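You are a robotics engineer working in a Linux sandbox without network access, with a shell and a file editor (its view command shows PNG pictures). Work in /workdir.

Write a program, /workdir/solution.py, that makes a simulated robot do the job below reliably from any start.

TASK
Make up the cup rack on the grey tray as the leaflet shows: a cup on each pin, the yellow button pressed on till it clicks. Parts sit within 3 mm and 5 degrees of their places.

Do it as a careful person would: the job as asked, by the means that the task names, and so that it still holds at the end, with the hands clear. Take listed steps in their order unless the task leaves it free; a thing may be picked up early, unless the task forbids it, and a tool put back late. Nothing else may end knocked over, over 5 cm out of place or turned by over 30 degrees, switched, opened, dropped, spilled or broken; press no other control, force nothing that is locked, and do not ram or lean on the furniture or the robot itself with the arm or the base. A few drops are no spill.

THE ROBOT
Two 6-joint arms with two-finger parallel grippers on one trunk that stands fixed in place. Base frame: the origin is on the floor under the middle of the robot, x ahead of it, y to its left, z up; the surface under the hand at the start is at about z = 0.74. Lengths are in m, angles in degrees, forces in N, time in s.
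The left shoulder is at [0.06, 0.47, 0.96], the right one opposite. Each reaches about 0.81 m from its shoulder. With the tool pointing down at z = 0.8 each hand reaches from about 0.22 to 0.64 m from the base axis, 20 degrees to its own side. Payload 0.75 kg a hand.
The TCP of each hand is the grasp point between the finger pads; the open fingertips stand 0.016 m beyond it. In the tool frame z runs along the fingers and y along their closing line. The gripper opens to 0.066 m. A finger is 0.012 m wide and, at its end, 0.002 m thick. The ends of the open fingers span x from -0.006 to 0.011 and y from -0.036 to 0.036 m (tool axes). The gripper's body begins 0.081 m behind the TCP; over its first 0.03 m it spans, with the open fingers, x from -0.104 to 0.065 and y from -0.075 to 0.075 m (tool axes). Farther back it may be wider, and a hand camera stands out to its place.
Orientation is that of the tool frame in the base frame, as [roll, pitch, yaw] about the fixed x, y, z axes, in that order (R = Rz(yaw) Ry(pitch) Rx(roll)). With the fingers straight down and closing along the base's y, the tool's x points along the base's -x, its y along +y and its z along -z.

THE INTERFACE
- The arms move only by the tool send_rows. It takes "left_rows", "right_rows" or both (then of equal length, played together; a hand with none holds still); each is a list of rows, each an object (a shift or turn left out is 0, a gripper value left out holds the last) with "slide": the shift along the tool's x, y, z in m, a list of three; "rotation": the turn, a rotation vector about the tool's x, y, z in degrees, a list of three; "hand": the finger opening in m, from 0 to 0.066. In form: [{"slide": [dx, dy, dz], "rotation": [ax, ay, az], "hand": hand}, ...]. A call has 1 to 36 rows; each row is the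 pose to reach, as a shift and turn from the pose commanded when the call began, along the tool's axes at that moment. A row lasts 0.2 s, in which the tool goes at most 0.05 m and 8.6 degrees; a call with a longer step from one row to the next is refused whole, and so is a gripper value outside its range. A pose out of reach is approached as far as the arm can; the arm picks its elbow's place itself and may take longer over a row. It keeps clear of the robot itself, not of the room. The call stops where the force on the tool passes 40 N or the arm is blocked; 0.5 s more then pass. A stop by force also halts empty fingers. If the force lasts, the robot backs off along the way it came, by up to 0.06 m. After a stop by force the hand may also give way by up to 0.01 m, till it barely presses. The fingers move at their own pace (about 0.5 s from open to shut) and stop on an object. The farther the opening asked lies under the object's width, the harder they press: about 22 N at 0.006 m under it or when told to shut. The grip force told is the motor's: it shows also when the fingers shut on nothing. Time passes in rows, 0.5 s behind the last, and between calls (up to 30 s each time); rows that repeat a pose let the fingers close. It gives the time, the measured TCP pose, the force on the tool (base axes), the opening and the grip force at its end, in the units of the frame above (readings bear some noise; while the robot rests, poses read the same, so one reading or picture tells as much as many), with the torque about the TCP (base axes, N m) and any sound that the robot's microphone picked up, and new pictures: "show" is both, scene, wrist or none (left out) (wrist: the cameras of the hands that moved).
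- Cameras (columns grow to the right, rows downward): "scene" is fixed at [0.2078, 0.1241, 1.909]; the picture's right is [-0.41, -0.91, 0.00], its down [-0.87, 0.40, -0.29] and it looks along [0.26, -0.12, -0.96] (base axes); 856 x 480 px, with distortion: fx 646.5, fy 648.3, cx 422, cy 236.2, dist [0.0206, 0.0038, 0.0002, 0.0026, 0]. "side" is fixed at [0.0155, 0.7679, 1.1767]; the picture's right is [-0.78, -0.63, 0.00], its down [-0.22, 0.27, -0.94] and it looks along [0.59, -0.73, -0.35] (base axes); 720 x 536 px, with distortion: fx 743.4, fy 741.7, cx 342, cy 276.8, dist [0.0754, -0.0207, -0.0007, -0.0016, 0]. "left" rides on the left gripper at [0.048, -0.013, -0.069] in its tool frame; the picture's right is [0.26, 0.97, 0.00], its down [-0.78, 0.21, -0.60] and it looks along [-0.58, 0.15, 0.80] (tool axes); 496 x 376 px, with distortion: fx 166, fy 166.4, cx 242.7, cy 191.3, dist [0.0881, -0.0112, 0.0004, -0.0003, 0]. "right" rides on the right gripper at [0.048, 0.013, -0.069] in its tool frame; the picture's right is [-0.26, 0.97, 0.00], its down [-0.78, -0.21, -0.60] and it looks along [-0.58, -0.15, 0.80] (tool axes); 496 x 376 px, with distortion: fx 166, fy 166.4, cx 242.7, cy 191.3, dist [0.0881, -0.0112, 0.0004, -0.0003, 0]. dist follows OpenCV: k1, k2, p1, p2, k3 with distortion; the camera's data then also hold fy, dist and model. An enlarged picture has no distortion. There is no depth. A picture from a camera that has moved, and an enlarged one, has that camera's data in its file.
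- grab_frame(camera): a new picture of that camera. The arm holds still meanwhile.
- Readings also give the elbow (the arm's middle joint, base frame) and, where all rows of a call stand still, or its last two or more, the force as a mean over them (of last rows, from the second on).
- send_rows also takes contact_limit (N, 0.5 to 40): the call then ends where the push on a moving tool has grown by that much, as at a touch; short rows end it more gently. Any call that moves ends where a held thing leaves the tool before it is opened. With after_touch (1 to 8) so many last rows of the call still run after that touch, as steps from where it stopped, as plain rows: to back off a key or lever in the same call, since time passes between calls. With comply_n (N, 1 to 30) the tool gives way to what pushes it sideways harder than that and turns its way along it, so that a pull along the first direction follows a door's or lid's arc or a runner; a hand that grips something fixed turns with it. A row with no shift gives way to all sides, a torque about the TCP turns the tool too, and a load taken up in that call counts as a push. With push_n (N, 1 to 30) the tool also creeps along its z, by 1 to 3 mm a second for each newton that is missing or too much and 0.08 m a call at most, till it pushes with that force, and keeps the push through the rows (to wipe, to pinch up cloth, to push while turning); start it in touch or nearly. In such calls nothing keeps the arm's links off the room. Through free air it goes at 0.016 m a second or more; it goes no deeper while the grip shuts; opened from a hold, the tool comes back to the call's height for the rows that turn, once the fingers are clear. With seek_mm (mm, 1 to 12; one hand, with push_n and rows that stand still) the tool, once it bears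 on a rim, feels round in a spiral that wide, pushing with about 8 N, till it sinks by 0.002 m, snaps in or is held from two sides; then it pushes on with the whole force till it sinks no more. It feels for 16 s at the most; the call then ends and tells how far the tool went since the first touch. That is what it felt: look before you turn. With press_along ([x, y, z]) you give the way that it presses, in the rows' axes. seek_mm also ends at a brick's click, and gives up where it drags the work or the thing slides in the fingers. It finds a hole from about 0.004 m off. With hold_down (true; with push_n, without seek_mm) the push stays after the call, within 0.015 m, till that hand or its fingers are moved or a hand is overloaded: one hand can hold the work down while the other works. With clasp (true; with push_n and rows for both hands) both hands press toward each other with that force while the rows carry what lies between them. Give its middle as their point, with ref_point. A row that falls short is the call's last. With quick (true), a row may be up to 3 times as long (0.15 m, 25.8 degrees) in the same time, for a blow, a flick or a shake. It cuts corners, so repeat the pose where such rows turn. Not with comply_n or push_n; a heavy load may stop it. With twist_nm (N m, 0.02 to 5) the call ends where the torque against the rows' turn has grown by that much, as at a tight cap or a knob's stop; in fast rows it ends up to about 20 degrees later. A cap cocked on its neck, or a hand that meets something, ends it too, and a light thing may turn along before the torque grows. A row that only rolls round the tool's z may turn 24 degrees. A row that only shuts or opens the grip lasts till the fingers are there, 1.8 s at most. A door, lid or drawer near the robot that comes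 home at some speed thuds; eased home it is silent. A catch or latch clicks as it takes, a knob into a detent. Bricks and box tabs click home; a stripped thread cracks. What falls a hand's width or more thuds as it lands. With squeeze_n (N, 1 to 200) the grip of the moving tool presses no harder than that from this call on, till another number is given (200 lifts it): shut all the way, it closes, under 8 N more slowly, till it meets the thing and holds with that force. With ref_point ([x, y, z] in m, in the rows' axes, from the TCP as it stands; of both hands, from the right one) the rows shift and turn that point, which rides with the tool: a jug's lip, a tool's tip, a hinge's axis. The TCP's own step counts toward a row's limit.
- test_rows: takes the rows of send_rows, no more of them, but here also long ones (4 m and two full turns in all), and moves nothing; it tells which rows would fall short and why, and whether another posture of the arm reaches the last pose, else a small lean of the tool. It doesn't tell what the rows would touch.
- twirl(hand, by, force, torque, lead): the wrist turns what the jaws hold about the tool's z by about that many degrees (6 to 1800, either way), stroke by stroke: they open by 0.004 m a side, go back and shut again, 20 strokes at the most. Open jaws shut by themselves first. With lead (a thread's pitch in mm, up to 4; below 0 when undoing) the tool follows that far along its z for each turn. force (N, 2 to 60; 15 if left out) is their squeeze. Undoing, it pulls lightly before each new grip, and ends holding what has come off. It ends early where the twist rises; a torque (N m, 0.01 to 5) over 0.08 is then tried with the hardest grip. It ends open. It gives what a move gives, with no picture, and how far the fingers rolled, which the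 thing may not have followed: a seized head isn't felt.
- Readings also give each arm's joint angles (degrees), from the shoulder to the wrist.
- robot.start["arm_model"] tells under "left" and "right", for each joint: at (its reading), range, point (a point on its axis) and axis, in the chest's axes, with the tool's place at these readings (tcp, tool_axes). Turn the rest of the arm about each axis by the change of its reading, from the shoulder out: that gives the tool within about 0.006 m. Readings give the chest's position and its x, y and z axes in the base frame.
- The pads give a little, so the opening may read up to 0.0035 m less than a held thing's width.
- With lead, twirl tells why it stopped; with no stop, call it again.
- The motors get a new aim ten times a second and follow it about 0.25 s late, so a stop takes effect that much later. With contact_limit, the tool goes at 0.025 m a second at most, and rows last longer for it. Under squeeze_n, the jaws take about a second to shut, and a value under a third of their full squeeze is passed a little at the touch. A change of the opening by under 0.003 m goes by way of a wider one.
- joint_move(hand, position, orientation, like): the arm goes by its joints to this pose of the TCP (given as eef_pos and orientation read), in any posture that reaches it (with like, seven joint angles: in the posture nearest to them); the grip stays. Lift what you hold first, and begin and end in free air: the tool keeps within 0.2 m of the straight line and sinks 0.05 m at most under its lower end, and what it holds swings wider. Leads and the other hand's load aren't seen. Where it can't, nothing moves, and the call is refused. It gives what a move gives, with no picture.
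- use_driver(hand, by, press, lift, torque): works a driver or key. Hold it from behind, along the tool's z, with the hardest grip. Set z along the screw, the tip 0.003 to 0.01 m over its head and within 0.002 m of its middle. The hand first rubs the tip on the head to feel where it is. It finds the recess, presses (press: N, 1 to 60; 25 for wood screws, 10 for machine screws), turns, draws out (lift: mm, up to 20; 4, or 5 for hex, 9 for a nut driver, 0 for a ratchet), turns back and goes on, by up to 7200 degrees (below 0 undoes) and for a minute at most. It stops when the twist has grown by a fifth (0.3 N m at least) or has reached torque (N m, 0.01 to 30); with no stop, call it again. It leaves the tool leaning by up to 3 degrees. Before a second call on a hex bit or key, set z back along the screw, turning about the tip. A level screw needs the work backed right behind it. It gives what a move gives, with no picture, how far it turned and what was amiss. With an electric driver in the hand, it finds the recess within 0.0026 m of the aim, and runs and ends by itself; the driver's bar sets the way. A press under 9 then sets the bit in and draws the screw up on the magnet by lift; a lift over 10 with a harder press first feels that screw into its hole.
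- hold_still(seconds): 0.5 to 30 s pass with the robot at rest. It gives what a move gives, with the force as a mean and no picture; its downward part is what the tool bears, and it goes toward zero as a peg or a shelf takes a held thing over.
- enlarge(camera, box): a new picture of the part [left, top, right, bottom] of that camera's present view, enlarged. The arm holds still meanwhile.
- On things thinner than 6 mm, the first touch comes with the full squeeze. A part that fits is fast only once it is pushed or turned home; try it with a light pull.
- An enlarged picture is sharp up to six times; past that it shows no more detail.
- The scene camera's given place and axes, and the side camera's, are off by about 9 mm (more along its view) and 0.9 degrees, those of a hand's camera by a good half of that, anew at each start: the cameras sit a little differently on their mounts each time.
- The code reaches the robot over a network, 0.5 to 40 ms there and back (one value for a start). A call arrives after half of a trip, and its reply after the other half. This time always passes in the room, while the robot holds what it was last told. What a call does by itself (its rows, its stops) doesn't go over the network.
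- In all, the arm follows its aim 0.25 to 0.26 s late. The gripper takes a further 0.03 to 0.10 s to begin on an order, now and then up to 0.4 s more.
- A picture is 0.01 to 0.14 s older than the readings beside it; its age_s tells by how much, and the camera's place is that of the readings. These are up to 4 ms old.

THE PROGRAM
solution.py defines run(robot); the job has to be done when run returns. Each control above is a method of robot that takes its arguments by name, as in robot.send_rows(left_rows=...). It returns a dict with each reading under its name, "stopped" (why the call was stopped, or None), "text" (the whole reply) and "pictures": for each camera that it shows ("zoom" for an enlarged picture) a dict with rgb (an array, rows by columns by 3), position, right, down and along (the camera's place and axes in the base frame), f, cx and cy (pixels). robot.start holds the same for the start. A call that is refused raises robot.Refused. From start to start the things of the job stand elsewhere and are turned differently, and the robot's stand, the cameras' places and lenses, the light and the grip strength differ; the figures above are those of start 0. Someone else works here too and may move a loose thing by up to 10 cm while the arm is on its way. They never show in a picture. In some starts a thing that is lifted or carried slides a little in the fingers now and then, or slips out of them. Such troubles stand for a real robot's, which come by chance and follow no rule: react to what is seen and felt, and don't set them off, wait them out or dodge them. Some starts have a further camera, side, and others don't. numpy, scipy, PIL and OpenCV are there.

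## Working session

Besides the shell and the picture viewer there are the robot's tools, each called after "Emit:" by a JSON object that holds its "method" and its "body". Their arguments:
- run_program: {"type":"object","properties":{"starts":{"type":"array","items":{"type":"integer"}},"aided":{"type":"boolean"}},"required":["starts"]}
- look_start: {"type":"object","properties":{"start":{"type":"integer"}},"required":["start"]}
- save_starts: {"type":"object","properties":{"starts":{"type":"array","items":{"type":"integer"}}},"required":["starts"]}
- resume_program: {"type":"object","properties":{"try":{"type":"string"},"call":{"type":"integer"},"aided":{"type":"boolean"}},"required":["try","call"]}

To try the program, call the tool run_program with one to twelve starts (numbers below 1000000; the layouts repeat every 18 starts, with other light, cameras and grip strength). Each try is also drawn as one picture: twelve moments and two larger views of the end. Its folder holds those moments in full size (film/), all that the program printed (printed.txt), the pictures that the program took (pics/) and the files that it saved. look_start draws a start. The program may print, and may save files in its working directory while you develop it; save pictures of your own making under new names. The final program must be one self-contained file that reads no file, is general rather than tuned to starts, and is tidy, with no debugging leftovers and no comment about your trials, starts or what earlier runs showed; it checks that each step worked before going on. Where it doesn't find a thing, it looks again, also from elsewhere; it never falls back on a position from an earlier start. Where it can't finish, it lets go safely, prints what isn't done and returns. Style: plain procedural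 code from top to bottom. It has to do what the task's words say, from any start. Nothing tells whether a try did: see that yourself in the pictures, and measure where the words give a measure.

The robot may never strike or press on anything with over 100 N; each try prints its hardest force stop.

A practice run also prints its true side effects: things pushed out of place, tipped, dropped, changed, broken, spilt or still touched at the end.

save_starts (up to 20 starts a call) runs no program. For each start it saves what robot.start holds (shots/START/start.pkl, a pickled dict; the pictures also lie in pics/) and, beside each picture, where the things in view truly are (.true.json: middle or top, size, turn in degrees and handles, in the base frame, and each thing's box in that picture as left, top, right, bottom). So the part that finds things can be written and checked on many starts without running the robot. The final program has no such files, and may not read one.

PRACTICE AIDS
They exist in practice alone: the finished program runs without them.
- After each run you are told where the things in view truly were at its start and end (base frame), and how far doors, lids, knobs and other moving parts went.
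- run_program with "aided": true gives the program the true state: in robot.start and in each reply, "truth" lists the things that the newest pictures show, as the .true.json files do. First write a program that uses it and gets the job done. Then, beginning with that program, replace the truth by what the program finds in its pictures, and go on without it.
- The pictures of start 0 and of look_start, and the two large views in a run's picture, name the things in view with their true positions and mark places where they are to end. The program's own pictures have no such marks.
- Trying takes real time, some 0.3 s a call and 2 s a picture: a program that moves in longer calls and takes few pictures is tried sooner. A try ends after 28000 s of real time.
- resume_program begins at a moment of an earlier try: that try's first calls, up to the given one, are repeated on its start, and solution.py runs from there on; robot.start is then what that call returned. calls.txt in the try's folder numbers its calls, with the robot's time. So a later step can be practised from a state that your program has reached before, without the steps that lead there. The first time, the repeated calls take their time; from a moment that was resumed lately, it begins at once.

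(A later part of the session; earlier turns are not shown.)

```bash
cd /workdir; cat src/g_plan.py
```

```text
# ---------------------------------------------------------------- keeping clear, and choosing grips

def skin(solids, spacing):
    """Points all over the faces of some solids."""
    points = []
    for part in solids:
        for triangle in part["corners"][ConvexHull(part["corners"]).simplices]:
            count = int(2 * length(triangle - np.roll(triangle, 1, 0)).max() / spacing) + 1
            mix = [(a, b, count - a - b) for a in range(count + 1) for b in range(count + 1 - a)]
            points.append(np.array(mix) / count @ triangle)
    points = np.vstack([part["corners"] for part in solids] + points)
    return points[np.unique(np.round(points / spacing), axis=0, return_index=True)[1]]


SKINS = {kind: skin(SHAPES[kind]["solids"], (14 if kind in (*HANDS, "forearm") else 8) * MM)
         for kind in ("left", "right", "forearm", "finger+", "finger-", "bar", "pin", "cup", "button")}


def gap(points, spare=(), reach=0.05):
    """For each set of points, how far it is from the nearest standing thing."""
    flat = points.reshape(-1, 3).astype(np.float32)
    least = np.minimum(4 * (flat[:, 2] - TABLE), reach)
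    low = np.flatnonzero(flat[:, 2] < TABLE + 0.33)
    x, y, z = flat[low].T.copy()
    for name in standing():
        if name in spare:
            continue
        frame, solids = where(name), SHAPES[BODIES[name]["kind"]]["solids"]
        corners = carry(frame, np.vstack([part["corners"] for part in solids]))
        start, end = corners.min(0) - reach, corners.max(0) + reach
        near = low[(z < end[2]) & (x > start[0]) & (x < end[0]) & (y > start[1]) & (y < end[1])]
        local = carry(inverse(frame), flat[near])
        for part in solids if len(near) else ():
            least[near] = np.minimum(least[near], (local @ part["planes"][:, :3].T + part["planes"][:, 3]).max(1))
    return least.reshape(points.shape[:-1]).min(-1)


def clearance(hand, joints, width, spare=()):
    """For each set of joint angles, the room that arm, hand and load have; the fingers may touch `spare`."""
    frames = true_pose(hand, joints)
    forearms = frames @ pose(-HAND_LENGTH * UP, turn("ZY", -joints[..., 5], -joints[..., 4]))
    near = [SKINS["finger+"] + (0, width / 2, 0), SKINS["finger-"] - (0, width / 2, 0)]
    load = ARMS[hand]["holds"]
    if load and load not in spare:
        near.append(carry(BODIES[load]["pose"], SKINS[BODIES[load]["kind"]]))
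    body = np.minimum(gap(carry(frames, SKINS[hand])), gap(carry(forearms, SKINS["forearm"])))
    return np.minimum(gap(carry(frames, np.vstack(near)), spare), np.maximum(body - 5 * MM, 0.4 * body))


def strain(hand, joints):
    """What it costs to bear the bar, by its moment and the arm's about the shoulder."""
    elbow, wrist, tool = arm_chain(hand, joints)
    moment = sum(weight * length((point - SHOULDER[hand])[..., :2])
                 for weight, point in ((8.5, elbow), (7.9, wrist), (11, tool[..., :3, 3])))
    return np.exp((moment - 13.1) / 0.35)


def leg_costs(hand, starts, ends, width, count):
    """What straight moves of the joints cost, by their length, by how near they come to things and by the strain."""
    joints = np.linspace(starts, ends, count)
    frames = true_pose(hand, joints.reshape(-1, 6)).reshape(count, -1, 4, 4)
    room = clearance(hand, joints.reshape(-1, 6), width).reshape(count, -1)
    load = ARMS[hand]["holds"]
    lowest = (frames @ BODIES[load]["pose"] if load else frames)[..., 2, 3]
    toll = 1 + 12 * np.clip(1 - room / 0.045, 0, 2) ** 2 + 3 * np.clip((TABLE + 0.13 - lowest) / 0.05, 0, 1)
    if load == "bar":
        toll += 8 * np.clip(strain(hand, joints) - 1.5, 0, None)
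    steps = length(np.diff(frames[..., :3, 3], axis=0)) + 0.001 * np.abs(ends - starts).max(-1) / count
    least = np.minimum(np.minimum(room[0], room[-1]) - 2 * MM, 8 * MM)
    return (steps * (toll[1:] + toll[:-1]) / 2).sum(0) + 100 * (room.min(0) < least) + 100 * (room[-1] < -2 * MM)


def ways_out(hand, joints, width):
    """The cheapest few stops above and behind a pose, with what it costs to get there."""
    frame = true_pose(hand, joints)
    inward = unit((SHOULDER[hand] - frame[:3, 3]) * (1, 1, 0))
    shifts = [up * UP + back * inward + side * np.cross(UP, inward) for up in (0, 0.035, 0.075, 0.115, 0.16, 0.2)
              for back, side in ((0, 0), (0.03, 0), (0.07, 0), (0.13, 0), (0.06, 0.06), (0.06, -0.06))]
    stops = joints_for(hand, shifted(frame, np.array(shifts)))
    stops = np.vstack([joints, stops[leeway(hand, stops) > 0]])
    return stops, leg_costs(hand, np.broadcast_to(joints, stops.shape), stops, width, 9)


def travel(robot, hand, goal, width=None, anyway=False):
    """Takes the hand to a pose by a way that keeps clear of everything known, or `anyway` by the best there is."""
    if not ARMS[hand]["aim known"]:
        renew_aim(robot, hand)
    opening = READING[hand + "_grip_width"] if width is None else max(width, READING[hand + "_grip_width"])
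    start, end = ARMS[hand]["joints"], joints_for(hand, goal)
    (outs, out_costs), (ins, in_costs) = ways_out(hand, start, opening), ways_out(hand, end, opening)
    first, second = np.indices((len(outs), len(ins))).reshape(2, -1)
    known = out_costs[first] + in_costs[second]
    places = [true_pose(hand, stops)[:, :3, 3] for stops in (outs, ins)]
    span = length(places[0][first] - places[1][second])
    lower = np.minimum(places[0][first, 2], places[1][second, 2])
    levels = TABLE + np.arange(0, 0.37, 0.04)
    tried = np.unique(np.argsort(known + span + 500 * np.clip(levels[:, None] - lower, 0, None))[:, :4])
    costs = known[tried] + leg_costs(hand, outs[first[tried]], ins[second[tried]], opening, 24)
    best = tried[costs.argmin()]
    if costs.min() > 100 and not anyway:
        return False
    return follow(robot, hand, [outs[first[best]], ins[second[best]], end], width=width)


def park(robot, hand):
    side = np.sign(SHOULDER[hand][1])
    goal = pose(SHOULDER[hand] + (0.09, 0.3 * side, 0.11), tool_axes(73 * side, 10))
    return length(where(hand)[:3, 3] - goal[:3, 3]) < 0.05 or any(travel(robot, hand, goal, None, True) for _ in range(3))


# For each kind of part, in the leaflet's order and in mm: its width and height, the heights at which it
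# may be held (the best first), the opening to come with, how far out the pads meet its axis, how far it is
# lifted before it is carried off, how deep it goes into its seat and how well it has to be centred for
# that; in N what the hand bears while it carries the part and once that rests in its seat; and the tilt
# of its axis when it lies on its side.
FIGURES = ("width", "top", "holds", "opening", "pad", "lift", "depth", "within", "weight", "rests", "lies")
PARTS = {"bar": dict(zip(FIGURES, (40, 18, (10,), 56, 15, 32, 22, 1.5, 6.5, 5, 90))),
         "button": dict(zip(FIGURES, (26, 16, (10, 6), 46, 13, 40, 9, 0.7, 0, 0, 90))),
         "pin": dict(zip(FIGURES, (16, 143, (88, 100, 112, 122), 36, 9, 50, 17, 0.6, 0.6, -1, 95.6))),
         "cup": dict(zip(FIGURES, (40, 88, (56, 76, 37), 58, 9, 40, 85, 1.0, 0.3, -2, 92)))}
SETBACKS = Counter()


def pad(kind):
    """The point between the fingers that is brought to a part's axis."""
    return pose(np.array([3.4, 0, PARTS[kind]["pad"]]) * MM)


def grip_pose(kind, axes, height):
    """The hand's pose in the frame of a part."""
    return pose(height * MM * UP, axes) @ inverse(pad(kind))


def stand_off(kind, height):
    """The hand's step back along its fingers to where it is well clear of a part."""
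    return pose((0, 0, -(PARTS[kind]["top"] - height + 38) * MM))


def reach_costs(hand, frames):
    joints = joints_for(hand, frames)
    room = leeway(hand, joints)
    costs = 3 * np.exp(-room / 4) + 6 * np.clip(-room, 0, None) + np.clip(np.abs(joints[..., 3]) - 30, 0, None) / 40
    return np.where(room > -1.8, costs, np.inf)


def station_costs(hand, kind, frames, height, rise, spare, most=6):
    """What it costs to have the hand at each pose, with the way in along the fingers and the way up."""
    ways = np.stack([frames, frames @ stand_off(kind, height), raised(frames, rise)])
    costs = reach_costs(hand, ways).max(0)
    order = np.argsort(costs)
    chosen = order[np.isfinite(costs[order])][:most]
    out = np.full(len(frames), np.inf)
    if len(chosen):
        between = twist(np.outer((0.22, 0.5), untwist(stand_off(kind, height))))
        ways = np.concatenate([ways, frames @ between[:, None]])[:, chosen]
        room = clearance(hand, joints_for(hand, ways).reshape(-1, 6), PARTS[kind]["opening"] * MM, spare)
        room = room.reshape(len(ways), -1).min(0)
        squeeze = 6 * np.exp(-room / (5 * MM)) + 10 * np.clip(1 - room / (2 * MM), 0, None)
        out[chosen] = np.where(room > -0.5 * MM, costs[chosen] + squeeze, np.inf)
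    return out


def facing(grip):
    """The direction, in a part's frame, in which a grip points across the part's axis."""
    return heading(grip[:3, 2] - 0.3 * grip[:3, 0])


def round_station(hand, name, frame, rise, grip):
    """The best turn of a grip about a round part's axis for holding the part at a pose, with its cost."""
    kind = BODIES[name]["kind"]
    offsets = np.r_[0, np.outer((3, 7, 12, 17, 23, 30, 37, 45, 53, 61, 70, 80), (1, -1)).ravel()]
    easiest = 0.1 * unit((frame[:3, 3] - SHOULDER[hand]) * (1, 1, 0)) - UP * (20 < tilt(frame) < 160)
    grips = pose(axes=turn("z", heading(easiest @ frame[:3, :3]) - facing(grip) + offsets)) @ grip
    before = dict(BODIES[name])
    attach(name, None, frame)
    costs = station_costs(hand, kind, frame @ grips, (grip @ pad(kind))[2, 3] / MM, rise, [name], len(offsets))
    BODIES[name].update(before)
    costs += np.abs(offsets) / 100
    return costs.min(), grips[costs.argmin()]


def take_station(hand, name, origin, lean, height):
    """The best grip for taking a round part, with its cost. In a tight spot the button may be taken a little askew."""
    kind, best = BODIES[name]["kind"], (np.inf, None)
    for roll in (0, 4, -4, 8, -8) if kind == "button" else (0,):
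        if best[0] > 2 + abs(roll) / 4:
            grip = grip_pose(kind, tool_axes(0, lean, roll), height)
            cost, grip = round_station(hand, name, origin, PARTS[kind]["lift"] * MM, grip)
            best = min(best, (cost + abs(roll) / 4, grip), key=itemgetter(0))
    return best


def round_options(kind, ends):
    """The leans of the fingers against a part's axis that suit both its poses, and the heights; the easiest first.

    At a lean below zero the camera is on the other side of the fingers. That serves for fallen parts.
    """
    tilts, options = np.array([tilt(frame) for frame in ends]), []
    for lean in (5, 12, 20, 27, 33, 37, 41, 44, 47, 51, *range(55, 180, 6)):
        slants = np.abs(lean - tilts)
        cost = (np.abs(slants - 20) / 50 + np.clip(slants - 33, 0, None) / 8).sum()
        for sign in (1, -1) if tilts.max() > 20 else (1,):
            options += [(cost + 0.4 * rank + (sign < 0), sign * lean, height, tuple(slants))
                        for rank, height in enumerate(PARTS[kind]["holds"]) if slants.max() < 56]
    return sorted(options)


def seat_pose(seat):
    """A seat is a body, or None for the table, and a pose in that body's frame."""
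    parent, local = seat
    return local if parent is None else where(parent) @ local


def depth_of(kind, seat):
    """How far a part goes down into or onto a seat."""
    return PARTS[kind]["depth"] * MM if seat[0] else 0


def in_range(hand, frame, slant):
    return length((frame[:3, 3] - SHOULDER[hand])[:2]) < 0.61 + 0.21 * np.sin(np.radians(slant))


def plan_round(name, origin, seats, tolls=None):
    """The cheapest way for one hand to take a round part from a pose to one of some seats, which may each cost a toll."""
    kind, best = BODIES[name]["kind"], {"cost": np.inf}
    goals = sorted(zip(tolls or [0] * len(seats), map(seat_pose, seats), seats), key=itemgetter(0))
    for base, lean, height, slants in round_options(kind, (origin, goals[0][1])) if goals else ():
        grip = grip_pose(kind, tool_axes(0, lean), height)
        for hand in HANDS:
            cost = base + SETBACKS[name, hand] + 2 * SETBACKS[name, hand, lean]
            near = [goal for goal in goals if in_range(hand, goal[1], slants[1]) and cost + goal[0] < best["cost"] - 0.3]
            if not near or not in_range(hand, origin, slants[0]):
                continue
            take_cost, take_grip = take_station(hand, name, origin, lean, height)
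            for toll, frame, seat in near:
                if cost + take_cost + toll < best["cost"] - 0.2:
                    put_cost, hold = round_station(hand, name, frame, depth_of(kind, seat) + 20 * MM, grip)
                    if cost + take_cost + toll + put_cost < best["cost"]:
                        best = {"cost": cost + take_cost + toll + put_cost, "hand": hand, "name": name, "seat": seat,
                                "height": height, "lean": lean, "grip": take_grip, "hold": hold}
    return best


# At long reach the bar is as much as a shoulder can raise. So the hand may close on it a little
# askew, and it tips the bar onto its near edge, which brings the arm in, before it takes the weight.

SIDES, LEANS = (values.ravel() for values in np.meshgrid((90, -90), (10, 20, 28, 35, 40, 45)))
SKEWS, ROLLS = (values.ravel() for values in np.meshgrid((-4, 0, 4), np.arange(-12, 13, 4)))
TIPS = np.arange(-36, 37, 6)
BAR_HOLDS = grip_pose("bar", tool_axes(SIDES, LEANS), 10)
BAR_GRIPS = pose(10 * MM * UP, turn("zy", SKEWS, ROLLS)) @ pose(-10 * MM * UP) @ BAR_HOLDS[:, None]
BAR_EDGES = np.sign(TIPS)[:, None] * (20 * MM, 0, 0)
BAR_TIPS = pose(BAR_EDGES, turn("y", TIPS)) @ pose(-BAR_EDGES)
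HOLD_COSTS = np.abs(LEANS - 20) / 25 + np.clip(LEANS - 35, 0, None) / 5
GRIP_COSTS = SKEWS ** 2 / 16 + ROLLS ** 2 / 50
TIP_COSTS = TIPS ** 2 / 900


def strain_costs(hand, frames):
    return reach_costs(hand, frames) + strain(hand, joints_for(hand, frames))


def rough_bar_costs(hand, origins, goal):
    """For each origin and hold, what carrying the bar would cost with nothing in the way."""
    origins = origins[..., None, None, :, :]
    return (HOLD_COSTS + strain_costs(hand, raised(goal, 0.035) @ BAR_HOLDS)
            + (GRIP_COSTS + reach_costs(hand, origins @ BAR_GRIPS)).min(-1)
            + (TIP_COSTS + strain_costs(hand, origins @ BAR_TIPS @ BAR_HOLDS[:, None])).min(-1))


def bar_station(hand, frame, grips, rise, most=8):
    before = dict(BODIES["bar"])
    attach("bar", None, frame)
    costs = station_costs(hand, "bar", frame @ grips, 10, rise, ["bar"], most)
    BODIES["bar"].update(before)
    return costs


def plan_bar(origin, goal):
    """The cheapest way for one hand to carry the bar from one pose to another."""
    best = {"cost": np.inf}
    options = [(cost + SETBACKS["bar", hand, LEANS[k]], hand, k)
               for hand in HANDS for k, cost in enumerate(rough_bar_costs(hand, origin, goal))]
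    for cost, hand, k in sorted(options)[:6]:
        if cost >= best["cost"]:
            break
        hold, tipped = BAR_HOLDS[k], origin @ BAR_TIPS @ BAR_HOLDS[k]
        room = clearance(hand, joints_for(hand, tipped), 0.04, ["bar"])
        tips = np.where(room > 2 * MM, TIP_COSTS + strain_costs(hand, tipped) + 6 * np.exp(-room / (5 * MM)), np.inf)
        grips = GRIP_COSTS + bar_station(hand, origin, BAR_GRIPS[k], 0)
        cost = (HOLD_COSTS[k] + tips.min() + grips.min() + strain_costs(hand, raised(goal, 0.035) @ hold)
                + bar_station(hand, goal, hold[None], 0.035)[0] + SETBACKS["bar", hand, LEANS[k]])
        if cost < best["cost"]:
            best = {"cost": cost, "hand": hand, "name": "bar", "height": 10, "lean": LEANS[k], "hold": hold,
                    "grip": BAR_GRIPS[k, grips.argmin()], "tip": BAR_TIPS[tips.argmin()]}
    return best


def plan_hook(origin, end):
    """The cheapest way to keep the corners of the open fingertips in two of the bar's holes from one pose to another."""
    side, lean, along = (values.ravel() for values in np.meshgrid((0, 180), (15, 22, 28, 34, 40), (-105, -35, 35, 105)))
    grips = pose(np.c_[0 * along, along, 0 * along + 14] * MM, tool_axes(side, lean)) @ pose((-8.3 * MM, 0, -16 * MM))
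    way = origin @ twist(np.linspace(0, 1, 9)[:, None] * untwist(inverse(origin) @ end))
    plans = []
    for hand in HANDS:
        room = clearance(hand, joints_for(hand, way[:, None] @ grips).reshape(-1, 6), OPEN, ["bar"]).reshape(9, -1).min(0)
        costs = np.abs(lean - 22) / 25 + np.abs(along) / 70 + np.where(room > 5 * MM, 9 * np.exp(-room / (8 * MM)), np.inf)
        costs += sum(bar_station(hand, frame, grips, 0, len(grips)) for frame in (origin, end))
        plans.append({"cost": costs.min(), "hand": hand, "name": "bar", "height": 10, "grip": grips[costs.argmin()]})
    return min(plans, key=itemgetter("cost"))


def plan_slide(goal, limit):
    """Where to slide the bar, and how, so that it can be taken to its goal for less than the limit."""
    origin = where("bar")
    x, y, yaw = (values.ravel() for values in np.meshgrid(np.arange(-0.12, 0.05, 0.008), np.arange(-0.15, 0.16, 0.025),
                                                         np.arange(-16, 17, 4)))
    steps = np.c_[x, y, np.zeros((len(x), 3)), np.radians(yaw)]
    ways = origin @ twist(np.linspace(0.25, 1, 4)[:, None, None] * steps)
    outline = SKINS["bar"][(np.abs(SKINS["bar"][:, 2] - 0.012) < 0.004)][::2]
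    room = gap(carry(ways, outline), ["bar"])
    free = (room.min(0) > min(gap(carry(origin, outline)[None], ["bar"])[0] - MM, 9 * MM)) & (room[-1] > 11 * MM)
    ends, toll = ways[-1, free], (8 * np.hypot(x, y) + np.abs(yaw) / 16 + 3 * np.exp(-room[-1] / 0.008))[free]
    rough = toll + np.min([rough_bar_costs(hand, ends, goal).min(-1) for hand in HANDS], 0)
    best = {"cost": limit}
    for k in np.argsort(rough)[:150]:
        cost = toll[k] + plan_bar(ends[k], goal)["cost"] if rough[k] < best["cost"] else np.inf
        if cost < best["cost"]:
            plan = plan_hook(origin, ends[k])
            cost += max(plan["cost"] - 5, 0) / 2
            if cost < best["cost"]:
                best = dict(plan, cost=cost, end=ends[k])
    return best
```

```bash
cd /workdir; cat src/a_geometry.py src/d_arms.py
```

```text
"""Makes up the cup rack: bar into the tray, button onto its stud, five pins, five cups.

Every part is found by fitting the edges of its shape to the pictures. Lengths are in metres
and angles in degrees, but the shapes of the parts are written down in millimetres.
"""
from collections import Counter
from operator import itemgetter

import cv2
import numpy as np
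from scipy.linalg import block_diag
from scipy.spatial import ConvexHull
from scipy.spatial.transform import Rotation

MM = 0.001
TABLE = 0.74
UP = np.array([0.0, 0.0, 1.0])
HANDS = ("left", "right")
RANDOM = np.random.default_rng(0)


# ---------------------------------------------------------------- poses

def pose(place=(0, 0, 0), axes=np.eye(3)):
    """A 4 x 4 pose, or a stack of them."""
    out = np.zeros(np.broadcast_shapes(np.shape(place)[:-1], np.shape(axes)[:-2]) + (4, 4))
    out[..., :3, :3], out[..., :3, 3], out[..., 3, 3] = axes, place, 1
    return out


def turn(order, *angles):
    angles = np.stack(np.broadcast_arrays(*angles), -1)
    turns = Rotation.from_euler(order, angles.reshape(-1, len(order)), degrees=True)
    return turns.as_matrix().reshape(angles.shape[:-1] + (3, 3))


def inverse(frame):
    return np.linalg.inv(frame)


def carry(frame, points):
    """Points of a frame in the frame's parent; a stack of frames gives a stack of point sets."""
    place = frame[:3, 3] if frame.ndim == 2 else frame[..., None, :3, 3]
    return np.asarray(points) @ frame[..., :3, :3].swapaxes(-1, -2) + place


def shifted(frame, shift):
    return pose(frame[..., :3, 3] + shift, frame[..., :3, :3])


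def raised(frame, height):
    return shifted(frame, height * UP)


def twist(step):
    """The pose for a shift and a rotation vector in radians."""
    axes = Rotation.from_rotvec(step[..., 3:].reshape(-1, 3)).as_matrix()
    return pose(step[..., :3], axes.reshape(step.shape[:-1] + (3, 3)))


def untwist(frame):
    turns = Rotation.from_matrix(frame[..., :3, :3].reshape(-1, 3, 3)).as_rotvec()
    return np.concatenate([frame[..., :3, 3], turns.reshape(frame.shape[:-2] + (3,))], -1)


def length(vectors):
    return np.linalg.norm(vectors, axis=-1)


def unit(vectors):
    return vectors / (length(vectors)[..., None] + 1e-12)


def tilt(frame):
    return np.degrees(np.arccos(np.clip(frame[2, 2], -1, 1)))


def heading(vector):
    return np.degrees(np.arctan2(vector[1], vector[0]))


def wrapped(angle):
    return (angle + 180) % 360 - 180


# ---------------------------------------------------------------- the arms
# A hand is not quite where it is read. For each arm a Kalman filter learns, from the hand's own
# pictures, 24 numbers: the room's shift, six joint offsets, the hand's shift, and a local rest.
# The joints also trail their aims, by a learnt amount that depends on the way that they last moved.

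SHOULDER = {"left": np.array([0.06, 0.47, 0.96]), "right": np.array([0.06, -0.47, 0.96])}
UPPER_ARM, FOREARM, HAND_LENGTH, CRANK = 0.30594, 0.3, 0.1997, 11.31
LOWEST = np.array([-150, -75, 23, -150, 12, -165])
HIGHEST = np.array([150, 67.5, 165, 150, 121, 165])
MIRROR = np.array([-1, 1, 1, -1, 1, -1])
LAG = np.array([0, 0.55, 0, 0, 0.22, 0])
LAG_RANGE = np.array([(-0.5, -0.3, -0.5, -1, -1.1, -0.9), (0.5, 2.3, 2.5, 1, 1.1, 0.9)])
PLAY = np.array([0.22, 0.75, 0.33, 0.15, 0.22, 0.3])
GIVE = np.array([1.3, 0.23, 0.3, 1.6, 1.8, 3.0])
MIDDLE = pose((0.5, 0, TABLE))
LOCAL = slack(1.5, 0.35)
OPEN = 0.066
READING = {}
SOUNDS = []
ARMS = {}


def arm_chain(hand, joints):
    """The elbow, the wrist and the tool's pose for joint angles."""
    swing, lift, bend, *wrist_angles = np.moveaxis(joints, -1, 0)
    elbow = SHOULDER[hand] + UPPER_ARM * turn("ZY", swing, lift + CRANK)[..., 2]
    forearm = turn("ZY", swing, lift + bend)
    wrist = elbow + FOREARM * forearm[..., 2]
    axes = forearm @ turn("ZYZ", *wrist_angles)
    return elbow, wrist, pose(wrist + HAND_LENGTH * axes[..., 2], axes)


def arm_joints(hand, frame):
    """The joint angles for a tool's pose; beyond reach the elbow comes out straight."""
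    wrist = frame[..., :3, 3] - HAND_LENGTH * frame[..., :3, 2] - SHOULDER[hand]
    swing = np.degrees(np.arctan2(wrist[..., 1], wrist[..., 0]))
    bend = np.arccos(np.clip((length(wrist) ** 2 - UPPER_ARM ** 2 - FOREARM ** 2) / (2 * UPPER_ARM * FOREARM), -1, 1))
    upper = np.degrees(np.arctan2(length(wrist[..., :2]), wrist[..., 2])
                       - np.arctan2(FOREARM * np.sin(bend), UPPER_ARM + FOREARM * np.cos(bend)))
    rest = turn("ZY", swing, upper + np.degrees(bend)).swapaxes(-1, -2) @ frame[..., :3, :3]
    wrist_angles = np.degrees([np.arctan2(rest[..., 1, 2], rest[..., 0, 2]), np.arccos(np.clip(rest[..., 2, 2], -1, 1)),
                               np.arctan2(rest[..., 2, 1], -rest[..., 2, 0])])
    return np.stack([swing, upper - CRANK, np.degrees(bend) + CRANK, *wrist_angles], -1)


def error_parts(errors):
    return (MIDDLE @ twist(errors[..., :6]) @ inverse(MIDDLE), errors[..., 6:12],
            twist(errors[..., 12:18] + errors[..., 18:]))


def true_pose(hand, joints, errors=None):
    room, offsets, mount = error_parts(ARMS[hand]["errors"] if errors is None else errors)
    return room @ arm_chain(hand, joints + offsets)[2] @ mount


def joints_for(hand, frame):
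    """What the joints have to read for the hand to be truly at a pose."""
    room, offsets, mount = error_parts(ARMS[hand]["errors"])
    return arm_joints(hand, inverse(room) @ frame @ inverse(mount)) - offsets


def leeway(hand, joints):
    """How many degrees the joints are from the nearest limit, or from a stretched elbow."""
    room = np.minimum(joints - LOWEST, HIGHEST - joints).min(-1)
    return np.minimum(room, joints[..., 2] + ARMS[hand]["errors"][8] - LOWEST[2])


def sensitivity(hand, joints):
    """How the hand's pose changes with each of the 24 errors."""
    moved = true_pose(hand, joints, ARMS[hand]["errors"] + 1e-4 * np.eye(24))
    return untwist(inverse(true_pose(hand, joints)) @ moved).T / 1e-4


def hand_slack(hand, doubt):
    rates = sensitivity(hand, ARMS[hand]["joints"])
    return rates @ doubt @ rates.T


def learn(hand, seen, left):
    """Takes in that the hand was seen at a pose, with that slack left."""
    arm = ARMS[hand]
    before = hand_slack(hand, arm["doubt"])
    gain = arm["doubt"] @ sensitivity(hand, arm["joints"]).T @ np.linalg.inv(before)
    for _ in range(3):
        arm["errors"] = arm["errors"] + gain @ untwist(inverse(true_pose(hand, arm["joints"])) @ seen)
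    arm["doubt"] = arm["doubt"] - gain @ (before - left) @ gain.T
    BODIES[hand]["pose"] = true_pose(hand, arm["joints"])


def loosen(hand, share):
    """Forgets a share of the local error, as the arm moves on or its load changes."""
    arm = ARMS[hand]
    keep = np.r_[np.ones(18), np.full(6, 1 - share)]
    arm["errors"] = arm["errors"] * keep
    arm["doubt"] = arm["doubt"] * np.outer(keep, keep) + block_diag(np.zeros((18, 18)), (1 - (1 - share) ** 2) * LOCAL)


def read_pose(hand):
    return pose(READING[hand + "_eef_pos"], turn("xyz", *READING[hand + "_orientation"]))


def read_joints(hand):
    """The joint angles. They follow more finely from the tool's pose, unless the elbow is nearly straight."""
    coarse = np.delete(READING[hand + "_joint angles"], 2) * (MIRROR if hand == "left" else 1)
    return coarse if coarse[2] < 21 else arm_joints(hand, read_pose(hand))


def take(reply):
    """Notes the readings of a reply."""
    READING.update(reply)
    SOUNDS.extend(word for word in str(reply.get("heard")).replace(",", " ").split() if word in ("snap", "click", "pop"))
    for hand, arm in ARMS.items():
        joints = read_joints(hand)
        loosen(hand, 1 - np.exp(-np.abs(joints - arm["joints"]).max() / 25))
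        arm["joints"] = joints
        BODIES[hand]["pose"] = true_pose(hand, joints)
        for finger, side in (("+", 1), ("-", -1)):
            BODIES[hand + finger]["pose"] = pose((0, side * READING[hand + "_grip_width"] / 2, 0))
    return reply


def set_up_arms(robot):
    READING.update(robot.start)
    for hand in HANDS:
        frame = read_pose(hand)
        ARMS[hand] = {"joints": arm_joints(hand, frame), "aim": frame, "errors": np.zeros(24), "holds": None, "bears": 0,
                      "lag": LAG, "way": np.zeros(6), "aim known": False, "camera found": False,
                      "doubt": block_diag(slack((12, 12, 3), (0.3, 0.3, 0.8)), np.diag([1, 4, 6, 9, 9, 9]),
                                          slack(1.5, 0.6), LOCAL)}
        add_body(hand, hand, frame)
        add_body(hand + " camera", None, inverse(frame) @ camera_pose(robot.start["pictures"][hand]), hand)
        for finger in "+-":
            add_body(hand + finger, "finger" + finger, pose(), hand)
        rates = sensitivity(hand, np.array([0, 30, 70, 0, 60, 0]))[:3] * (np.arange(24) // 6 == 1)
        doubt = ARMS[hand]["doubt"]
        doubt -= doubt @ rates.T @ np.linalg.solve(rates @ doubt @ rates.T + (9 * MM) ** 2 * np.eye(3), rates @ doubt)
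        ARMS[hand]["first doubt"] = doubt
    take(robot.start)


def sag(hand, joints):
    """How far the joints give way under the weight that the hand is to bear; below zero it presses down."""
    heights = arm_chain(hand, joints + 0.01 * np.eye(7, 6))[2][:, 2, 3]
    return GIVE * ARMS[hand]["bears"] * (heights[6] - heights[:6]) / np.radians(0.01)


def aim_for(hand, joints, way):
    """What the joints have to aim at to come to rest at some angles, each moving its own way."""
    give = sag(hand, joints)
    return joints - ARMS[hand]["lag"] + way * (PLAY + 0.33 * np.abs(give)) - 1.1 * give


def standing_aim(hand):
    """The aim that keeps the arm where it is."""
    ARMS[hand]["way"] = np.eye(6)[1]
    return arm_chain(hand, aim_for(hand, ARMS[hand]["joints"], ARMS[hand]["way"]))[2]


def renew_aim(robot, hand):
    """Rows count from the arm's last aim, which can't be read; so where it isn't known, it is given outright."""
    ARMS[hand]["lag"] = LAG
    aim = standing_aim(hand)
    angles = Rotation.from_matrix(aim[:3, :3]).as_euler("xyz", degrees=True)
    try:
        reply = take(robot.joint_move(hand=hand, position=aim[:3, 3].tolist(), orientation=angles.tolist(),
                                      like=READING[hand + "_joint angles"]))
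    except robot.Refused:
        return
    ARMS[hand].update({"aim": aim, "aim known": not reply["stopped"]})


def send(robot, hand, aims, width=None, **options):
    """Plays the aims as rows; tells whether they all ran."""
    arm = ARMS[hand]
    for first in range(0, len(aims), 36):
        part = aims[first:first + 36]
        rows = [{"slide": step[:3].tolist(), "rotation": np.degrees(step[3:]).tolist()}
                for step in untwist(inverse(arm["aim"]) @ part)]
        if width is not None:
            rows = [dict(row, hand=float(np.clip(width, 0, OPEN))) for row in rows]
        reply = take(robot.send_rows(**{hand + "_rows": rows}, **options))
        arm["aim"] = part[-1]
        if reply["stopped"] or "out of reach" in reply["text"]:
            arm.update({"aim": standing_aim(hand), "aim known": False})
            return False
    return True


def follow(robot, hand, path, pace=0.04, width=None, free=True, **options):
    """Goes through a list of joint angles; `free` says that the hand ends in free air.

    A shoulder stalls if it is to lift a heavy load fast, so it is given only a small angle a row then.
    """
    arm = ARMS[hand]
    climb, pace = (0.5, min(pace, 0.025)) if arm["bears"] > 1 else (2.5, pace)
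    here, way, aims = arm["joints"], arm["way"], [arm_joints(hand, arm["aim"])]
    for joints in path:
        way_before, way = way, np.where(np.abs(joints - here) > 0.04, np.sign(joints - here), way)
        for stop, stride in [(here, 0.03)] * bool((way != way_before)[1:3].any()) + [(joints, pace)]:
            goal = aim_for(hand, stop, way)
            ends = arm_chain(hand, np.linspace(aims[-1], goal, 21))[2]
            sizes = untwist(inverse(ends[:-1]) @ ends[1:])
            count = 20 * max(length(sizes[:, :3]).max() / stride, length(sizes[:, 3:]).max() / min(0.13, 4 * stride))
            count = max(count, (aims[-1][1] - goal[1]) / climb)
            aims += list(np.linspace(aims[-1], goal, int(count) + 2)[1:])
        here = joints
    if pace > 0.02:
        rows = len(aims) - 1 - min(len(aims) - 1, 2) * np.array([0.68, 0.44, 0.26, 0.13, 0.05, 0])
        aims[max(len(aims) - 2, 1):] = np.transpose([np.interp(rows, range(len(aims)), a) for a in np.transpose(aims)])
    before = arm["joints"]
    if not send(robot, hand, arm_chain(hand, np.array(aims[1:] + [goal]))[2], width, **options):
        return False
    arm["way"] = way
    short = arm["joints"] - here
    if arm["bears"] > 3 and short[1] > 0.9:
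        arm["way"] = np.r_[way[0], 0, way[2:]]
        send(robot, hand, arm_chain(hand, np.linspace(goal, aim_for(hand, arm["joints"], arm["way"]), 5)[1:])[2])
        return False
    if free:
        arm["lag"] = np.clip(arm["lag"] + np.where(np.abs(arm["joints"] - before) > 0.3, 0.7, 0.5) * short, *LAG_RANGE)
    return True


def straight(hand, start, goal, spacing):
    """Joint angles along the straight line between two poses of the hand."""
    step = untwist(inverse(start) @ goal)
    count = int(max(length(step[:3]) / spacing, length(step[3:]) / 0.07)) + 1
    return joints_for(hand, start @ twist(np.linspace(0, 1, count + 1)[1:, None] * step))


def glide(robot, hand, goal, pace=0.015, **options):
    return follow(robot, hand, straight(hand, where(hand), goal, max(0.8 * pace, 0.008)), pace, **options)


def set_grip(robot, hand, width, **options):
    send(robot, hand, np.array([ARMS[hand]["aim"]] * 2), width, **options)
    return READING[hand + "_grip_width"]


def tool_axes(azimuth, lean, roll=0):
    """The fingers point down, leaning toward the azimuth, with the camera underneath."""
    return turn("ZXY", azimuth, roll, 180 - np.asarray(lean))
```

```bash
cd /workdir; sed -n 1,166p src/b_shapes.py
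```

```text
# ---------------------------------------------------------------- shapes
# A shape has solids (convex, they hide things and are kept clear of) and edges. A row of the
# edges holds: point, direction, the normals of the two faces that meet there, the direction
# of the brighter side (zero where that depends on the light), weight and sample spacing.

def solid(corners):
    corners = np.asarray(corners, float) * MM
    hull = ConvexHull(corners)
    middle = (corners.min(0) + corners.max(0)) / 2
    return {"planes": np.unique(hull.equations.round(6), axis=0), "corners": corners[hull.vertices],
            "middle": middle, "radius": length(corners - middle).max()}


def box(xs, ys, zs):
    return solid([(x, y, z) for x in xs for y in ys for z in zs])


def ring(count):
    angles = (np.arange(count) + 0.5) * 2 * np.pi / count
    return np.c_[np.cos(angles), np.sin(angles), np.zeros(count)]


def drum(*profile):
    return solid(np.vstack([radius * ring(16) + z * UP for radius, z in profile]))


def edge_rows(points, *columns):
    count = len(points)
    return np.hstack([points] + [np.broadcast_to(column, (count, np.shape(column)[-1])) for column in columns])


def line(start, end, face, other=None, bright=(0, 0, 0), weight=1.0, spacing=3.0):
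    start, end = np.array(start, float), np.array(end, float)
    count = max(2, round(length(end - start) / spacing))
    points = start + (np.arange(count)[:, None] + 0.5) / count * (end - start)
    return edge_rows(points * MM, unit(end - start), face, face if other is None else other, bright,
                     [weight], [length(end - start) / count * MM])


def circle(middle, radius, face=(0, 1), other=(0, 1), bright=(0, 0), weight=1.0, count=32):
    """A level circle; the faces and the brighter side are given as (outward, upward)."""
    out = ring(count)
    return edge_rows((np.array(middle) + radius * out) * MM, np.cross(UP, out),
                     *[unit(a * out + b * UP) for a, b in (face, other, bright)],
                     [weight], [2 * np.pi * radius / count * MM])


def block_edges(half_x, half_y, height, contrast, foot_weight):
    rows = []
    for normal, along, reach, half in (((1, 0, 0), (0, 1, 0), half_x, half_y), ((0, 1, 0), (1, 0, 0), half_y, half_x)):
        for sign in (1, -1):
            out, run = sign * np.array(normal), half * np.array(along)
            top = out * reach + height * UP
            rows.append(line(top - run, top + run, UP, out, bright=-out if contrast > 0 else (0, 0, 0)))
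            rows.append(line(out * reach - run, out * reach + run, out, bright=-contrast * (out - UP),
                             weight=foot_weight))
    for x in (1, -1):
        for y in (1, -1):
            rows.append(line((x * half_x, y * half_y, 0), (x * half_x, y * half_y, height), (x, 0, 0), (0, y, 0),
                             weight=0.5))
    return rows


def shape(solids, edges, flanks=()):
    """Flanks are the (radius, z, radius, z) of round faces, whose outlines depend on the view."""
    edges = np.vstack(list(edges) + [np.zeros((0, 17))])
    return {"solids": solids, "edges": edges[edges[:, 15] > 0], "flanks": flanks}


def tray_shape():
    solids = [box((-65, 65), (-185, 185), (0, 15.6))]
    edges = block_edges(64.5, 184.5, 15.5, 1, 0)
    edges = [rows * np.r_[np.ones(15), 0.5, 1] for rows in edges]
    label = [(-60, -80, 16.3), (-44, -80, 16.3), (-44, 20, 16.3), (-60, 20, 16.3)]
    for start, end in zip(label, label[1:] + label[:1]):
        edges.append(line(start, end, UP, bright=np.cross(UP, unit(np.subtract(end, start))), spacing=2))
    for y in (1, -1):
        solids.append(box((-26, 26), (y * 100, y * 176), (16, 20)))
        solids.append(solid([(x, y * b, z) for x in (-26, 26)
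                             for b, z in ((176, 16), (176, 42), (174, 42), (171, 38), (171, 16))]))
        edges.append(line((-26, y * 176, 42), (26, y * 176, 42), UP, (0, y, 0), spacing=2))
        for x in (1, -1):
            solids.append(solid([(x * a, y * b, z) for b in (100, 171)
                                 for a, z in ((26, 16), (26, 42), (24, 42), (21, 38), (21, 16))]))
            edges.append(line((x * 26, y * 100, 42), (x * 26, y * 171, 42), UP, (x, 0, 0), spacing=2))
            edges.append(line((x * 21, y * 100, 38), (x * 21, y * 171, 38), (-x, 0, 0), bright=UP, weight=0.5))
            for b in (100, 176):
                edges.append(line((x * 26, y * b, 17), (x * 26, y * b, 41), (x, 0, 0), (0, y * np.sign(b - 150), 0),
                                  spacing=2))
            edges.append(circle((x * 52.5, y * 172.5, 16.8), 1.7, bright=(1, 0), weight=2, count=8))
    edges.append(circle((*STUD, 18), 9, weight=0.5))
    return shape(solids, edges)


def bar_shape():
    holes = [circle((0, y, 18), 6.4, bright=(1, 0)) for y in HOLES]
    return shape([box((-20, 20), (-170, 170), (0, 18))], block_edges(20, 170, 18, -1, 0.15) + holes)


def block_shape():
    return shape([box((-52, 52), (-82, 82), (0, 30))], block_edges(52, 82, 30, 1, 0.6))


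def pin_shape():
    solids = [drum((6, 0), (6, 54)), drum((12.5, 17), (12.5, 23), (11.5, 24)), drum((15, 54), (15, 57.6)),
              drum((8, 57.6), (8, 131), (7, 139), (4.8, 143))]
    edges = [circle((0, 0, 130), 7.9, (1, 0), (1, 0), (0, -1), weight=2),
             circle((0, 0, 143), 4.7, (0, 1), (1, 0.55), count=16),
             circle((0, 0, 57.5), 14.9, (0, 1), (1, 0), count=48), circle((0, 0, 53.5), 14.9, (1, 0), (0, -1), count=48),
             circle((0, 0, 16.5), 12.4, (1, 0), (0, -1), count=40)]
    flanks = [(7.9, 60, 7.9, 130), (7.9, 131, 6.9, 139), (6.9, 139, 4.7, 143), (5.9, 26, 5.9, 46), (12.4, 17, 12.4, 23),
              (14.9, 54, 14.9, 58)]
    return shape(solids, edges, flanks)


def cup_shape():
    bands = [(20.15, 68.5, 19.55, 87.5), (20.85, 50, 20.45, 61), (21.55, 32.5, 21.25, 43), (22.75, 4, 22.45, 25)]
    edges = [circle((0, 0, 87.7), 19.35, (0, 1), (1, 0), count=48), circle((0, 0, 87.2), 9.9, bright=(1, 0), count=24),
             circle((0, 0, 1.6), 20.8, (1, -0.2), (1, -0.2), count=48)]
    return shape([drum((19.45, 87.7), (22.15, 4), (20.2, 0))], edges, bands)


def button_shape():
    edges = [circle((0, 0, 0), 13, (1, 0), (0, -1), count=40), circle((0, 0, 15.7), 11.6, count=40),
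             circle((0, 0, 14), 13, (-1, 0.5), (-1, 0.5), count=40)]
    return shape([drum((13, 0), (13, 14), (11.5, 16))], edges, [(13, 1, 13, 14)])


def leaflet_shape():
    corners = np.array([(0, -210, 1), (0, 210, 1), (142, 210, 262), (142, -210, 262)])
    face = np.array([-0.87, 0, 0.5])
    edges = [line(start, end, face, bright=np.cross(unit(end - start), face), weight=0.3 if start[0] + end[0] > 200 else 1,
                  spacing=8) for start, end in zip(corners, np.roll(corners, -1, 0))]
    return shape([solid([*corners, (170, -210, 0), (170, 210, 0)])], edges)


def finger_shape(side):
    """One finger in the tool's axes, with the plane of its pad at y = 0."""
    def section(back, front, inner, outer, z):
        return [(x, side * y, z) for x in (back, front) for y in (inner, outer)]
    knuckle = section(-22.4, 23.2, 6.2, 27.7, -50)
    edges = [line((8.3, side * 2.8, 16), (17.8, side * 18.8, -26), (1, 0, 0), bright=(0, side, 0), spacing=1),
             line((-1.5, side * 0.9, 16), (-15, side * 4.3, -26), (0, -side, 0), bright=(-1, 0, 0), spacing=1),
             line((-1.5, side * 0.9, 16), (8.3, side * 0.9, 16), (0, -side, 0), bright=UP, spacing=0.5)]
    return shape([solid(section(-1.5, 8.3, 0.9, 2.8, 16) + knuckle), solid(knuckle + section(-22, 22, 8, 30, -80))],
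                 edges)


def palm_shape(side):
    return shape([box((-21, 21), (-78, 78), (-110, -79)), box((-32, 32), (-78, 78), (-112, -102)),
                  box((-42, 22), (-25, 25), (-215, -110)), box((-125, -40), (-30, 30), (-152, -103)),
                  box((20, 68), (-13 * side - 13, -13 * side + 13), (-101, -75))], [])


HOLES = (-140, -70, 0, 70, 140)
STUD = (-46.2, 105)
ROUND = ("button", "pin", "cup")
SOCKETS = ((30, -60), (30, 0), (30, 60), (-30, -30), (-30, 30))
SHAPES = {"tray": tray_shape(), "bar": bar_shape(), "block": block_shape(), "pin": pin_shape(),
          "cup": cup_shape(), "button": button_shape(), "finger+": finger_shape(1), "finger-": finger_shape(-1),
          "left": palm_shape(1), "right": palm_shape(-1), "leaflet": leaflet_shape(),
          "forearm": shape([box((-21, 21), (-52, 30), (-105, 18)), box((-20, 20), (-24, 24), (-260, -105))], []),
          "full rack": shape([box((-22, 22), (-162, 162), (38, 167))], []),
          "stand": shape([box((-300, 180), (-620, 620), (0, 100))], [])}
```

```bash
cd /workdir; cat dev/harness.py; cat dev/sum.sh; cat dev/t53.py; cat dev/t52.py; ls runs | tail -30; nproc
```

```text
# ======== development harness (not part of the final program)
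import pickle as _pk, time as _tm, copy as _cp, os as _os, traceback as _tb
np.set_printoptions(precision=1,suppress=True,linewidth=220)
_T=open('trace.txt','w'); _S=[]; _N={'pic':0,'loc':0,'call':0}; _os.makedirs('ov',exist_ok=True); _t0=_tm.time()
def say(*a): print('[%d c%d %.0fs]'%(_N['loc'],_N['call'],_tm.time()-_t0),*a,file=_T,flush=True)
def _six(T): s=untwist(T); return np.r_[s[:3]*1e3,np.degrees(s[3:])]
def _overlay(view,names,s=1.5):
    im=np.clip(view['image'][:,:,::-1]*1.5,0,255).astype('u1'); im=cv2.resize(im,None,fx=s,fy=s,interpolation=cv2.INTER_CUBIC); im=cv2.copyMakeBorder(im,0,max(0,570-len(im)),0,0,0)[:570]
    for n in names:
        rows=samples(view,n)
        if not len(rows): continue
        _,px,nr,sg=in_image(view,inverse(where(view['camera']))@where(n),rows); off,cl=find_edges(view,px,nr,sg,1.5)
        for p,o,c in zip(px,off,cl):
            x,y=np.round((p+.5)*s-.5).astype(int); im[max(y,0):y+2,max(x,0):x+2]=(0,255,0) if c>.2 and abs(o)<1 else (0,200,255) if c>.2 else (0,0,255)
    return im
_mv=make_view
def make_view(picture,camera):
    v=_mv(picture,camera); _N['pic']+=1; v['id']=_N['pic']
    _pk.dump((dict(picture,rgb=cv2.imencode('.png',picture['rgb'],[16,1])[1]),camera),open('ov/p%03d.pkl'%v['id'],'wb')); return v
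_loc=locate
def locate(views,names,free,*a,**k):
    _N['loc']+=1; _S.append((_N['loc'],_cp.deepcopy(BODIES),_cp.deepcopy(ARMS),[v['id'] for v in views],names,free,a,k)); b=next(iter(free)); P=BODIES[b]['pose']
    m,left=_loc(views,names,free,*a,**k); _S[-1]+=({n:BODIES[n]['pose'] for n in free},)
    say('  locate',b,'%.2f'%overall(m),'step',_six(inverse(P)@BODIES[b]['pose']),'sd',np.sqrt(np.diag(left))*np.r_[[1e3]*3,[57.3]*3],' '.join('%s:%d/%.1f'%(n,*q) for n,q in m.items()))
    return m,left
class _Robot:
    def __init__(s,r): s._r=r
    def __getattr__(s,n):
        f=getattr(s._r,n)
        if n in('start','Refused'): return f
        def call(**k):
            r=f(**k); _N['call']+=1
            if n not in('grab_frame','enlarge') and not(_N.get('quiet') and not r['stopped']):
                h=k.get('hand') or ('left' if 'left_rows' in k else 'right'); opt={a:b for a,b in k.items() if a[-4:]!='rows'}
                if n=='send_rows': opt['n']=len(k[h+'_rows'])
                if n=='joint_move': opt={}
                extra=[l for l in r['text'].split('\n') if l.split(':')[0] not in r and l.strip()]
                say('   ',n,h[0],opt,'t%.0f'%r['time'],np.array(r[h+'_eef_pos'])*1e3,'F',r[h+'_wrist_force'],'w%.1f'%(r[h+'_grip_width']*1e3),r[h+'_grip_force'],(r['stopped'] or '')[:150],{a:b for a,b in r.items() if a not in s._r.start and 'mean force' not in a and 'allow a turn' not in a and 'stop' not in a} or '',extra or '')
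            return r
        return call
_F=[]; _fo=follow
def follow(robot,hand,path,*a,**k):
    arm=ARMS[hand]; b=(arm['joints'],arm['way'],arm['lag']); r=_fo(robot,hand,path,*a,**k); G=true_pose(hand,path[-1]); P=BODIES[arm['holds']]['pose'][:3,3] if arm['holds'] else np.zeros(3)
    _F.append((hand,b,path[-1],arm['joints'],arm_joints(hand,arm['aim']),arm['way'],arm['holds'],k.get('free',True),r,arm['bears'],READING[hand+'_wrist_force']))
    say('      err',(carry(where(hand),P)-carry(G,P))*1e3,'dq',(arm['joints']-path[-1])*10,'q',arm['joints'].round(0),'way',arm['way'].astype(int)); return r
def _wrap(name,before=None,after=None):
    f=globals().get(name)
    if f is None: return
    def w(*a,**k):
        if before: say('>>',name,before(*a,**k))
        r=f(*a,**k)
        if after: say('<<',name,after(r,*a,**k))
        return r
    globals()[name]=w
def _plan(p): return ' '.join('%s=%s'%(k,('%.1f'%v if isinstance(v,float) else v)) for k,v in p.items() if k in('name','hand','cost','lean','height','turn'))+(' seat %s %s'%(p['seat'][0],p['seat'][1][:3,3]*1e3) if 'seat' in p else '')
_wrap('try_plan',lambda r,p:_plan(p),lambda x,r,p:(x,p.get('name')))
_wrap('slide_bar',lambda r,p:_plan(p),lambda x,r,p:(x,_six(inverse(p['end'])@where('bar'))))
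_wrap('approach',None,lambda x,*a:x); _wrap('pick',None,lambda x,*a:bool(x)); _wrap('press',None,lambda x,*a:(x,SOUNDS))
_wrap('centre',None,lambda x,*a:x)
_sl=see_load
def see_load(hand,views):
    n=ARMS[hand]['holds']; P=BODIES[n]['pose']; r=_sl(hand,views); d=_six(inverse(P)@BODIES[n]['pose'])
    if not r or abs(d[2])>2.5 or np.abs(d[3:5]).max()>5: say('<< SLID',n,r,d[:5])
    return r
_wrap('travel',None,lambda x,r,h,*a:(x,h))
_wrap('lower',None,lambda x,r,h,seat:(x,_six(inverse(seat_pose(seat))@where(ARMS[h]['holds']))[:5]))
_wrap('off_seat',None,lambda x,n,seat:'%s %.1f %s'%(n,x*1e3,_six(inverse(seat_pose(seat))@where(n))[:5]))
_wrap('look_with_hand',None,lambda x,r,h,s:(x,h,s))
_wrap('find',None,lambda x,v,n,f:(n,'lost' if lost(n) else where(n)[:2,3]*1e3))
_wrap('changed_places',None,lambda x,v:np.array(x)[:,:2].tolist() if x else x)
def _att(T): return '%s az %.0f tilt %.0f'%(T[:3,3]*1e3,heading(T[:3,2]),tilt(T))
_tp=try_pose
def try_pose(v,n,f,th):
    r=_tp(v,n,f,th)
    if th: say('<< try_pose',n,'%.2f'%r[0],_att(r[1]),'from',_att(f))
    return r
_tr=trim
def trim(robot,hand,point,target,within):
    c=_N['call']; e=length((carry(where(hand),point)-target)[:2]); _N['quiet']=1; _tr(robot,hand,point,target,within); _N['quiet']=0
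    if _N['call']>c: say('      trim %.1f -> %.1f in %d'%(e*1e3,length((carry(where(hand),point)-target)[:2])*1e3,_N['call']-c),'z %.1f'%((carry(where(hand),point)-target)[2]*1e3))
_wrap('plumb',None,lambda x,r,h,seat:'lean %.1f'%tilt(inverse(seat_pose(seat))@where(ARMS[h]['holds'])))
_fit=fit; _L={}
def fit(views,names,*a,**k):
    r=_fit(views,names,*a,**k); _L['m']=r[0]; return r
_sh=shows; _SH=[]
def shows(view,name,*a):
    r=_sh(view,name,*a); _SH.append('%s:%d/%.2f%s'%(name,*_L['m'][name],'' if r else '!!')); return r
_lfa=look_from_above
def look_from_above(robot):
    _SH.clear(); v=_lfa(robot); _N['loc']+=1; _S.append((_N['loc'],_cp.deepcopy(BODIES),_cp.deepcopy(ARMS),[v['id']],[n for n in standing() if n!='stand'],{},(),{},{}))
    say('== survey',' '.join(_SH),'LOST',[n for n in BODIES if lost(n)]); return v
_run=run
def run(robot):
    try: _run(_Robot(robot))
    except Exception: say(_tb.format_exc()); raise
    finally: _pk.dump(_S,open('states.pkl','wb')); _pk.dump((BODIES,ARMS,_F),open('end.pkl','wb'))
#!/bin/sh
# one line per step
grep "try_plan\|<< lower\|<< approach F\|travel (F\|centre F\|slide_bar\|LOST \['\|<< press\|SLID\|stopped in\|out of reach" /workdir/runs/$1/trace.txt | sed -E 's/== survey.*LOST/LOST/; s/array//; s/ +send_rows.*(stopped in row [0-9]+|out of reach)(.{0,40}).*/\1\2/; s/np.True_/True/; s/cost=//; s/hand=//; s/name=//; s/height=/h/; s/lean=/l/; s/ turn=[-0-9.]+//; s/  +/ /g' | awk '/>> /{printf "\n%s %s ",$1,$2} {sub(/^\[[0-9]+ c[0-9]+ [0-9]+s\] (<<|>>)? ?(try_plan )?/,""); printf "%s | ", $0}' | cut -c1-${2:-260}; echo
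import sys; sys.path.insert(0,'/workdir/dev')
from dbg import *
g=load()
for run in [os.path.basename(p) for r in sys.argv[1:] for p in sorted(glob.glob(f'/workdir/runs/{r}_*'))]:
    S=pickle.load(open(f'/workdir/runs/{run}/states.pkl','rb')); s=[s for s in S if s[1]['bar']['parent'] in('left','right')][0]
    replay(g,run,s[0],after=True); hand=s[1]['bar']['parent']; g['READING'][hand+'_grip_width']=0.04; arm=g['ARMS'][hand]; arm['aim known']=True; print(run,'%.1f'%g['strain'](hand,arm['joints']),end=' ')
    for w in (0,4,8):
        g['STRAINW']=w; P=[]; g['follow']=lambda r,h,path,**k:P.append(path)
        g['travel'](None,hand,g['over_seat'](hand,g['seats']('bar')[0],0.046)); q=np.array([arm['joints'],*P[0]]); Q=np.concatenate([np.linspace(a,b,20) for a,b in zip(q,q[1:])])
        st=g['strain'](hand,Q); up=np.clip(-np.diff(Q[:,1]),0,None)
        print('| %s room %.0f work %.1f'%((g['true_pose'](hand,q[1])[:3,3]-g['where'](hand)[:3,3]).__mul__(1e3).round().astype(int),g['clearance'](hand,Q[3:],0.04).min()*1e3,up@st[1:]),end=' ')
    print()
import pickle,glob,sys,numpy as np
np.set_printoptions(precision=2,suppress=True,linewidth=200)
for run in sys.argv[1:]:
    L=np.array([e[1][2] for f in glob.glob('/workdir/runs/%s*/end.pkl'%run) for e in pickle.load(open(f,'rb'))[2]])
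    print(run,len(L)); print(np.percentile(L,[0.3,2,10,50,90,98,99.7],axis=0))
053_start233
053_start240
053_start241
054_start222
055_start222
056_start305
056_start306
056_start307
056_start308
056_start309
056_start311
056_start312
056_start315
056_start317
056_start320
057_start311
058_start312
059_start310
059_start313
059_start314
059_start316
059_start318
059_start319
059_start321
059_start322
059_start323
059_start324
059_start329
059_start330
060_start311
2
```

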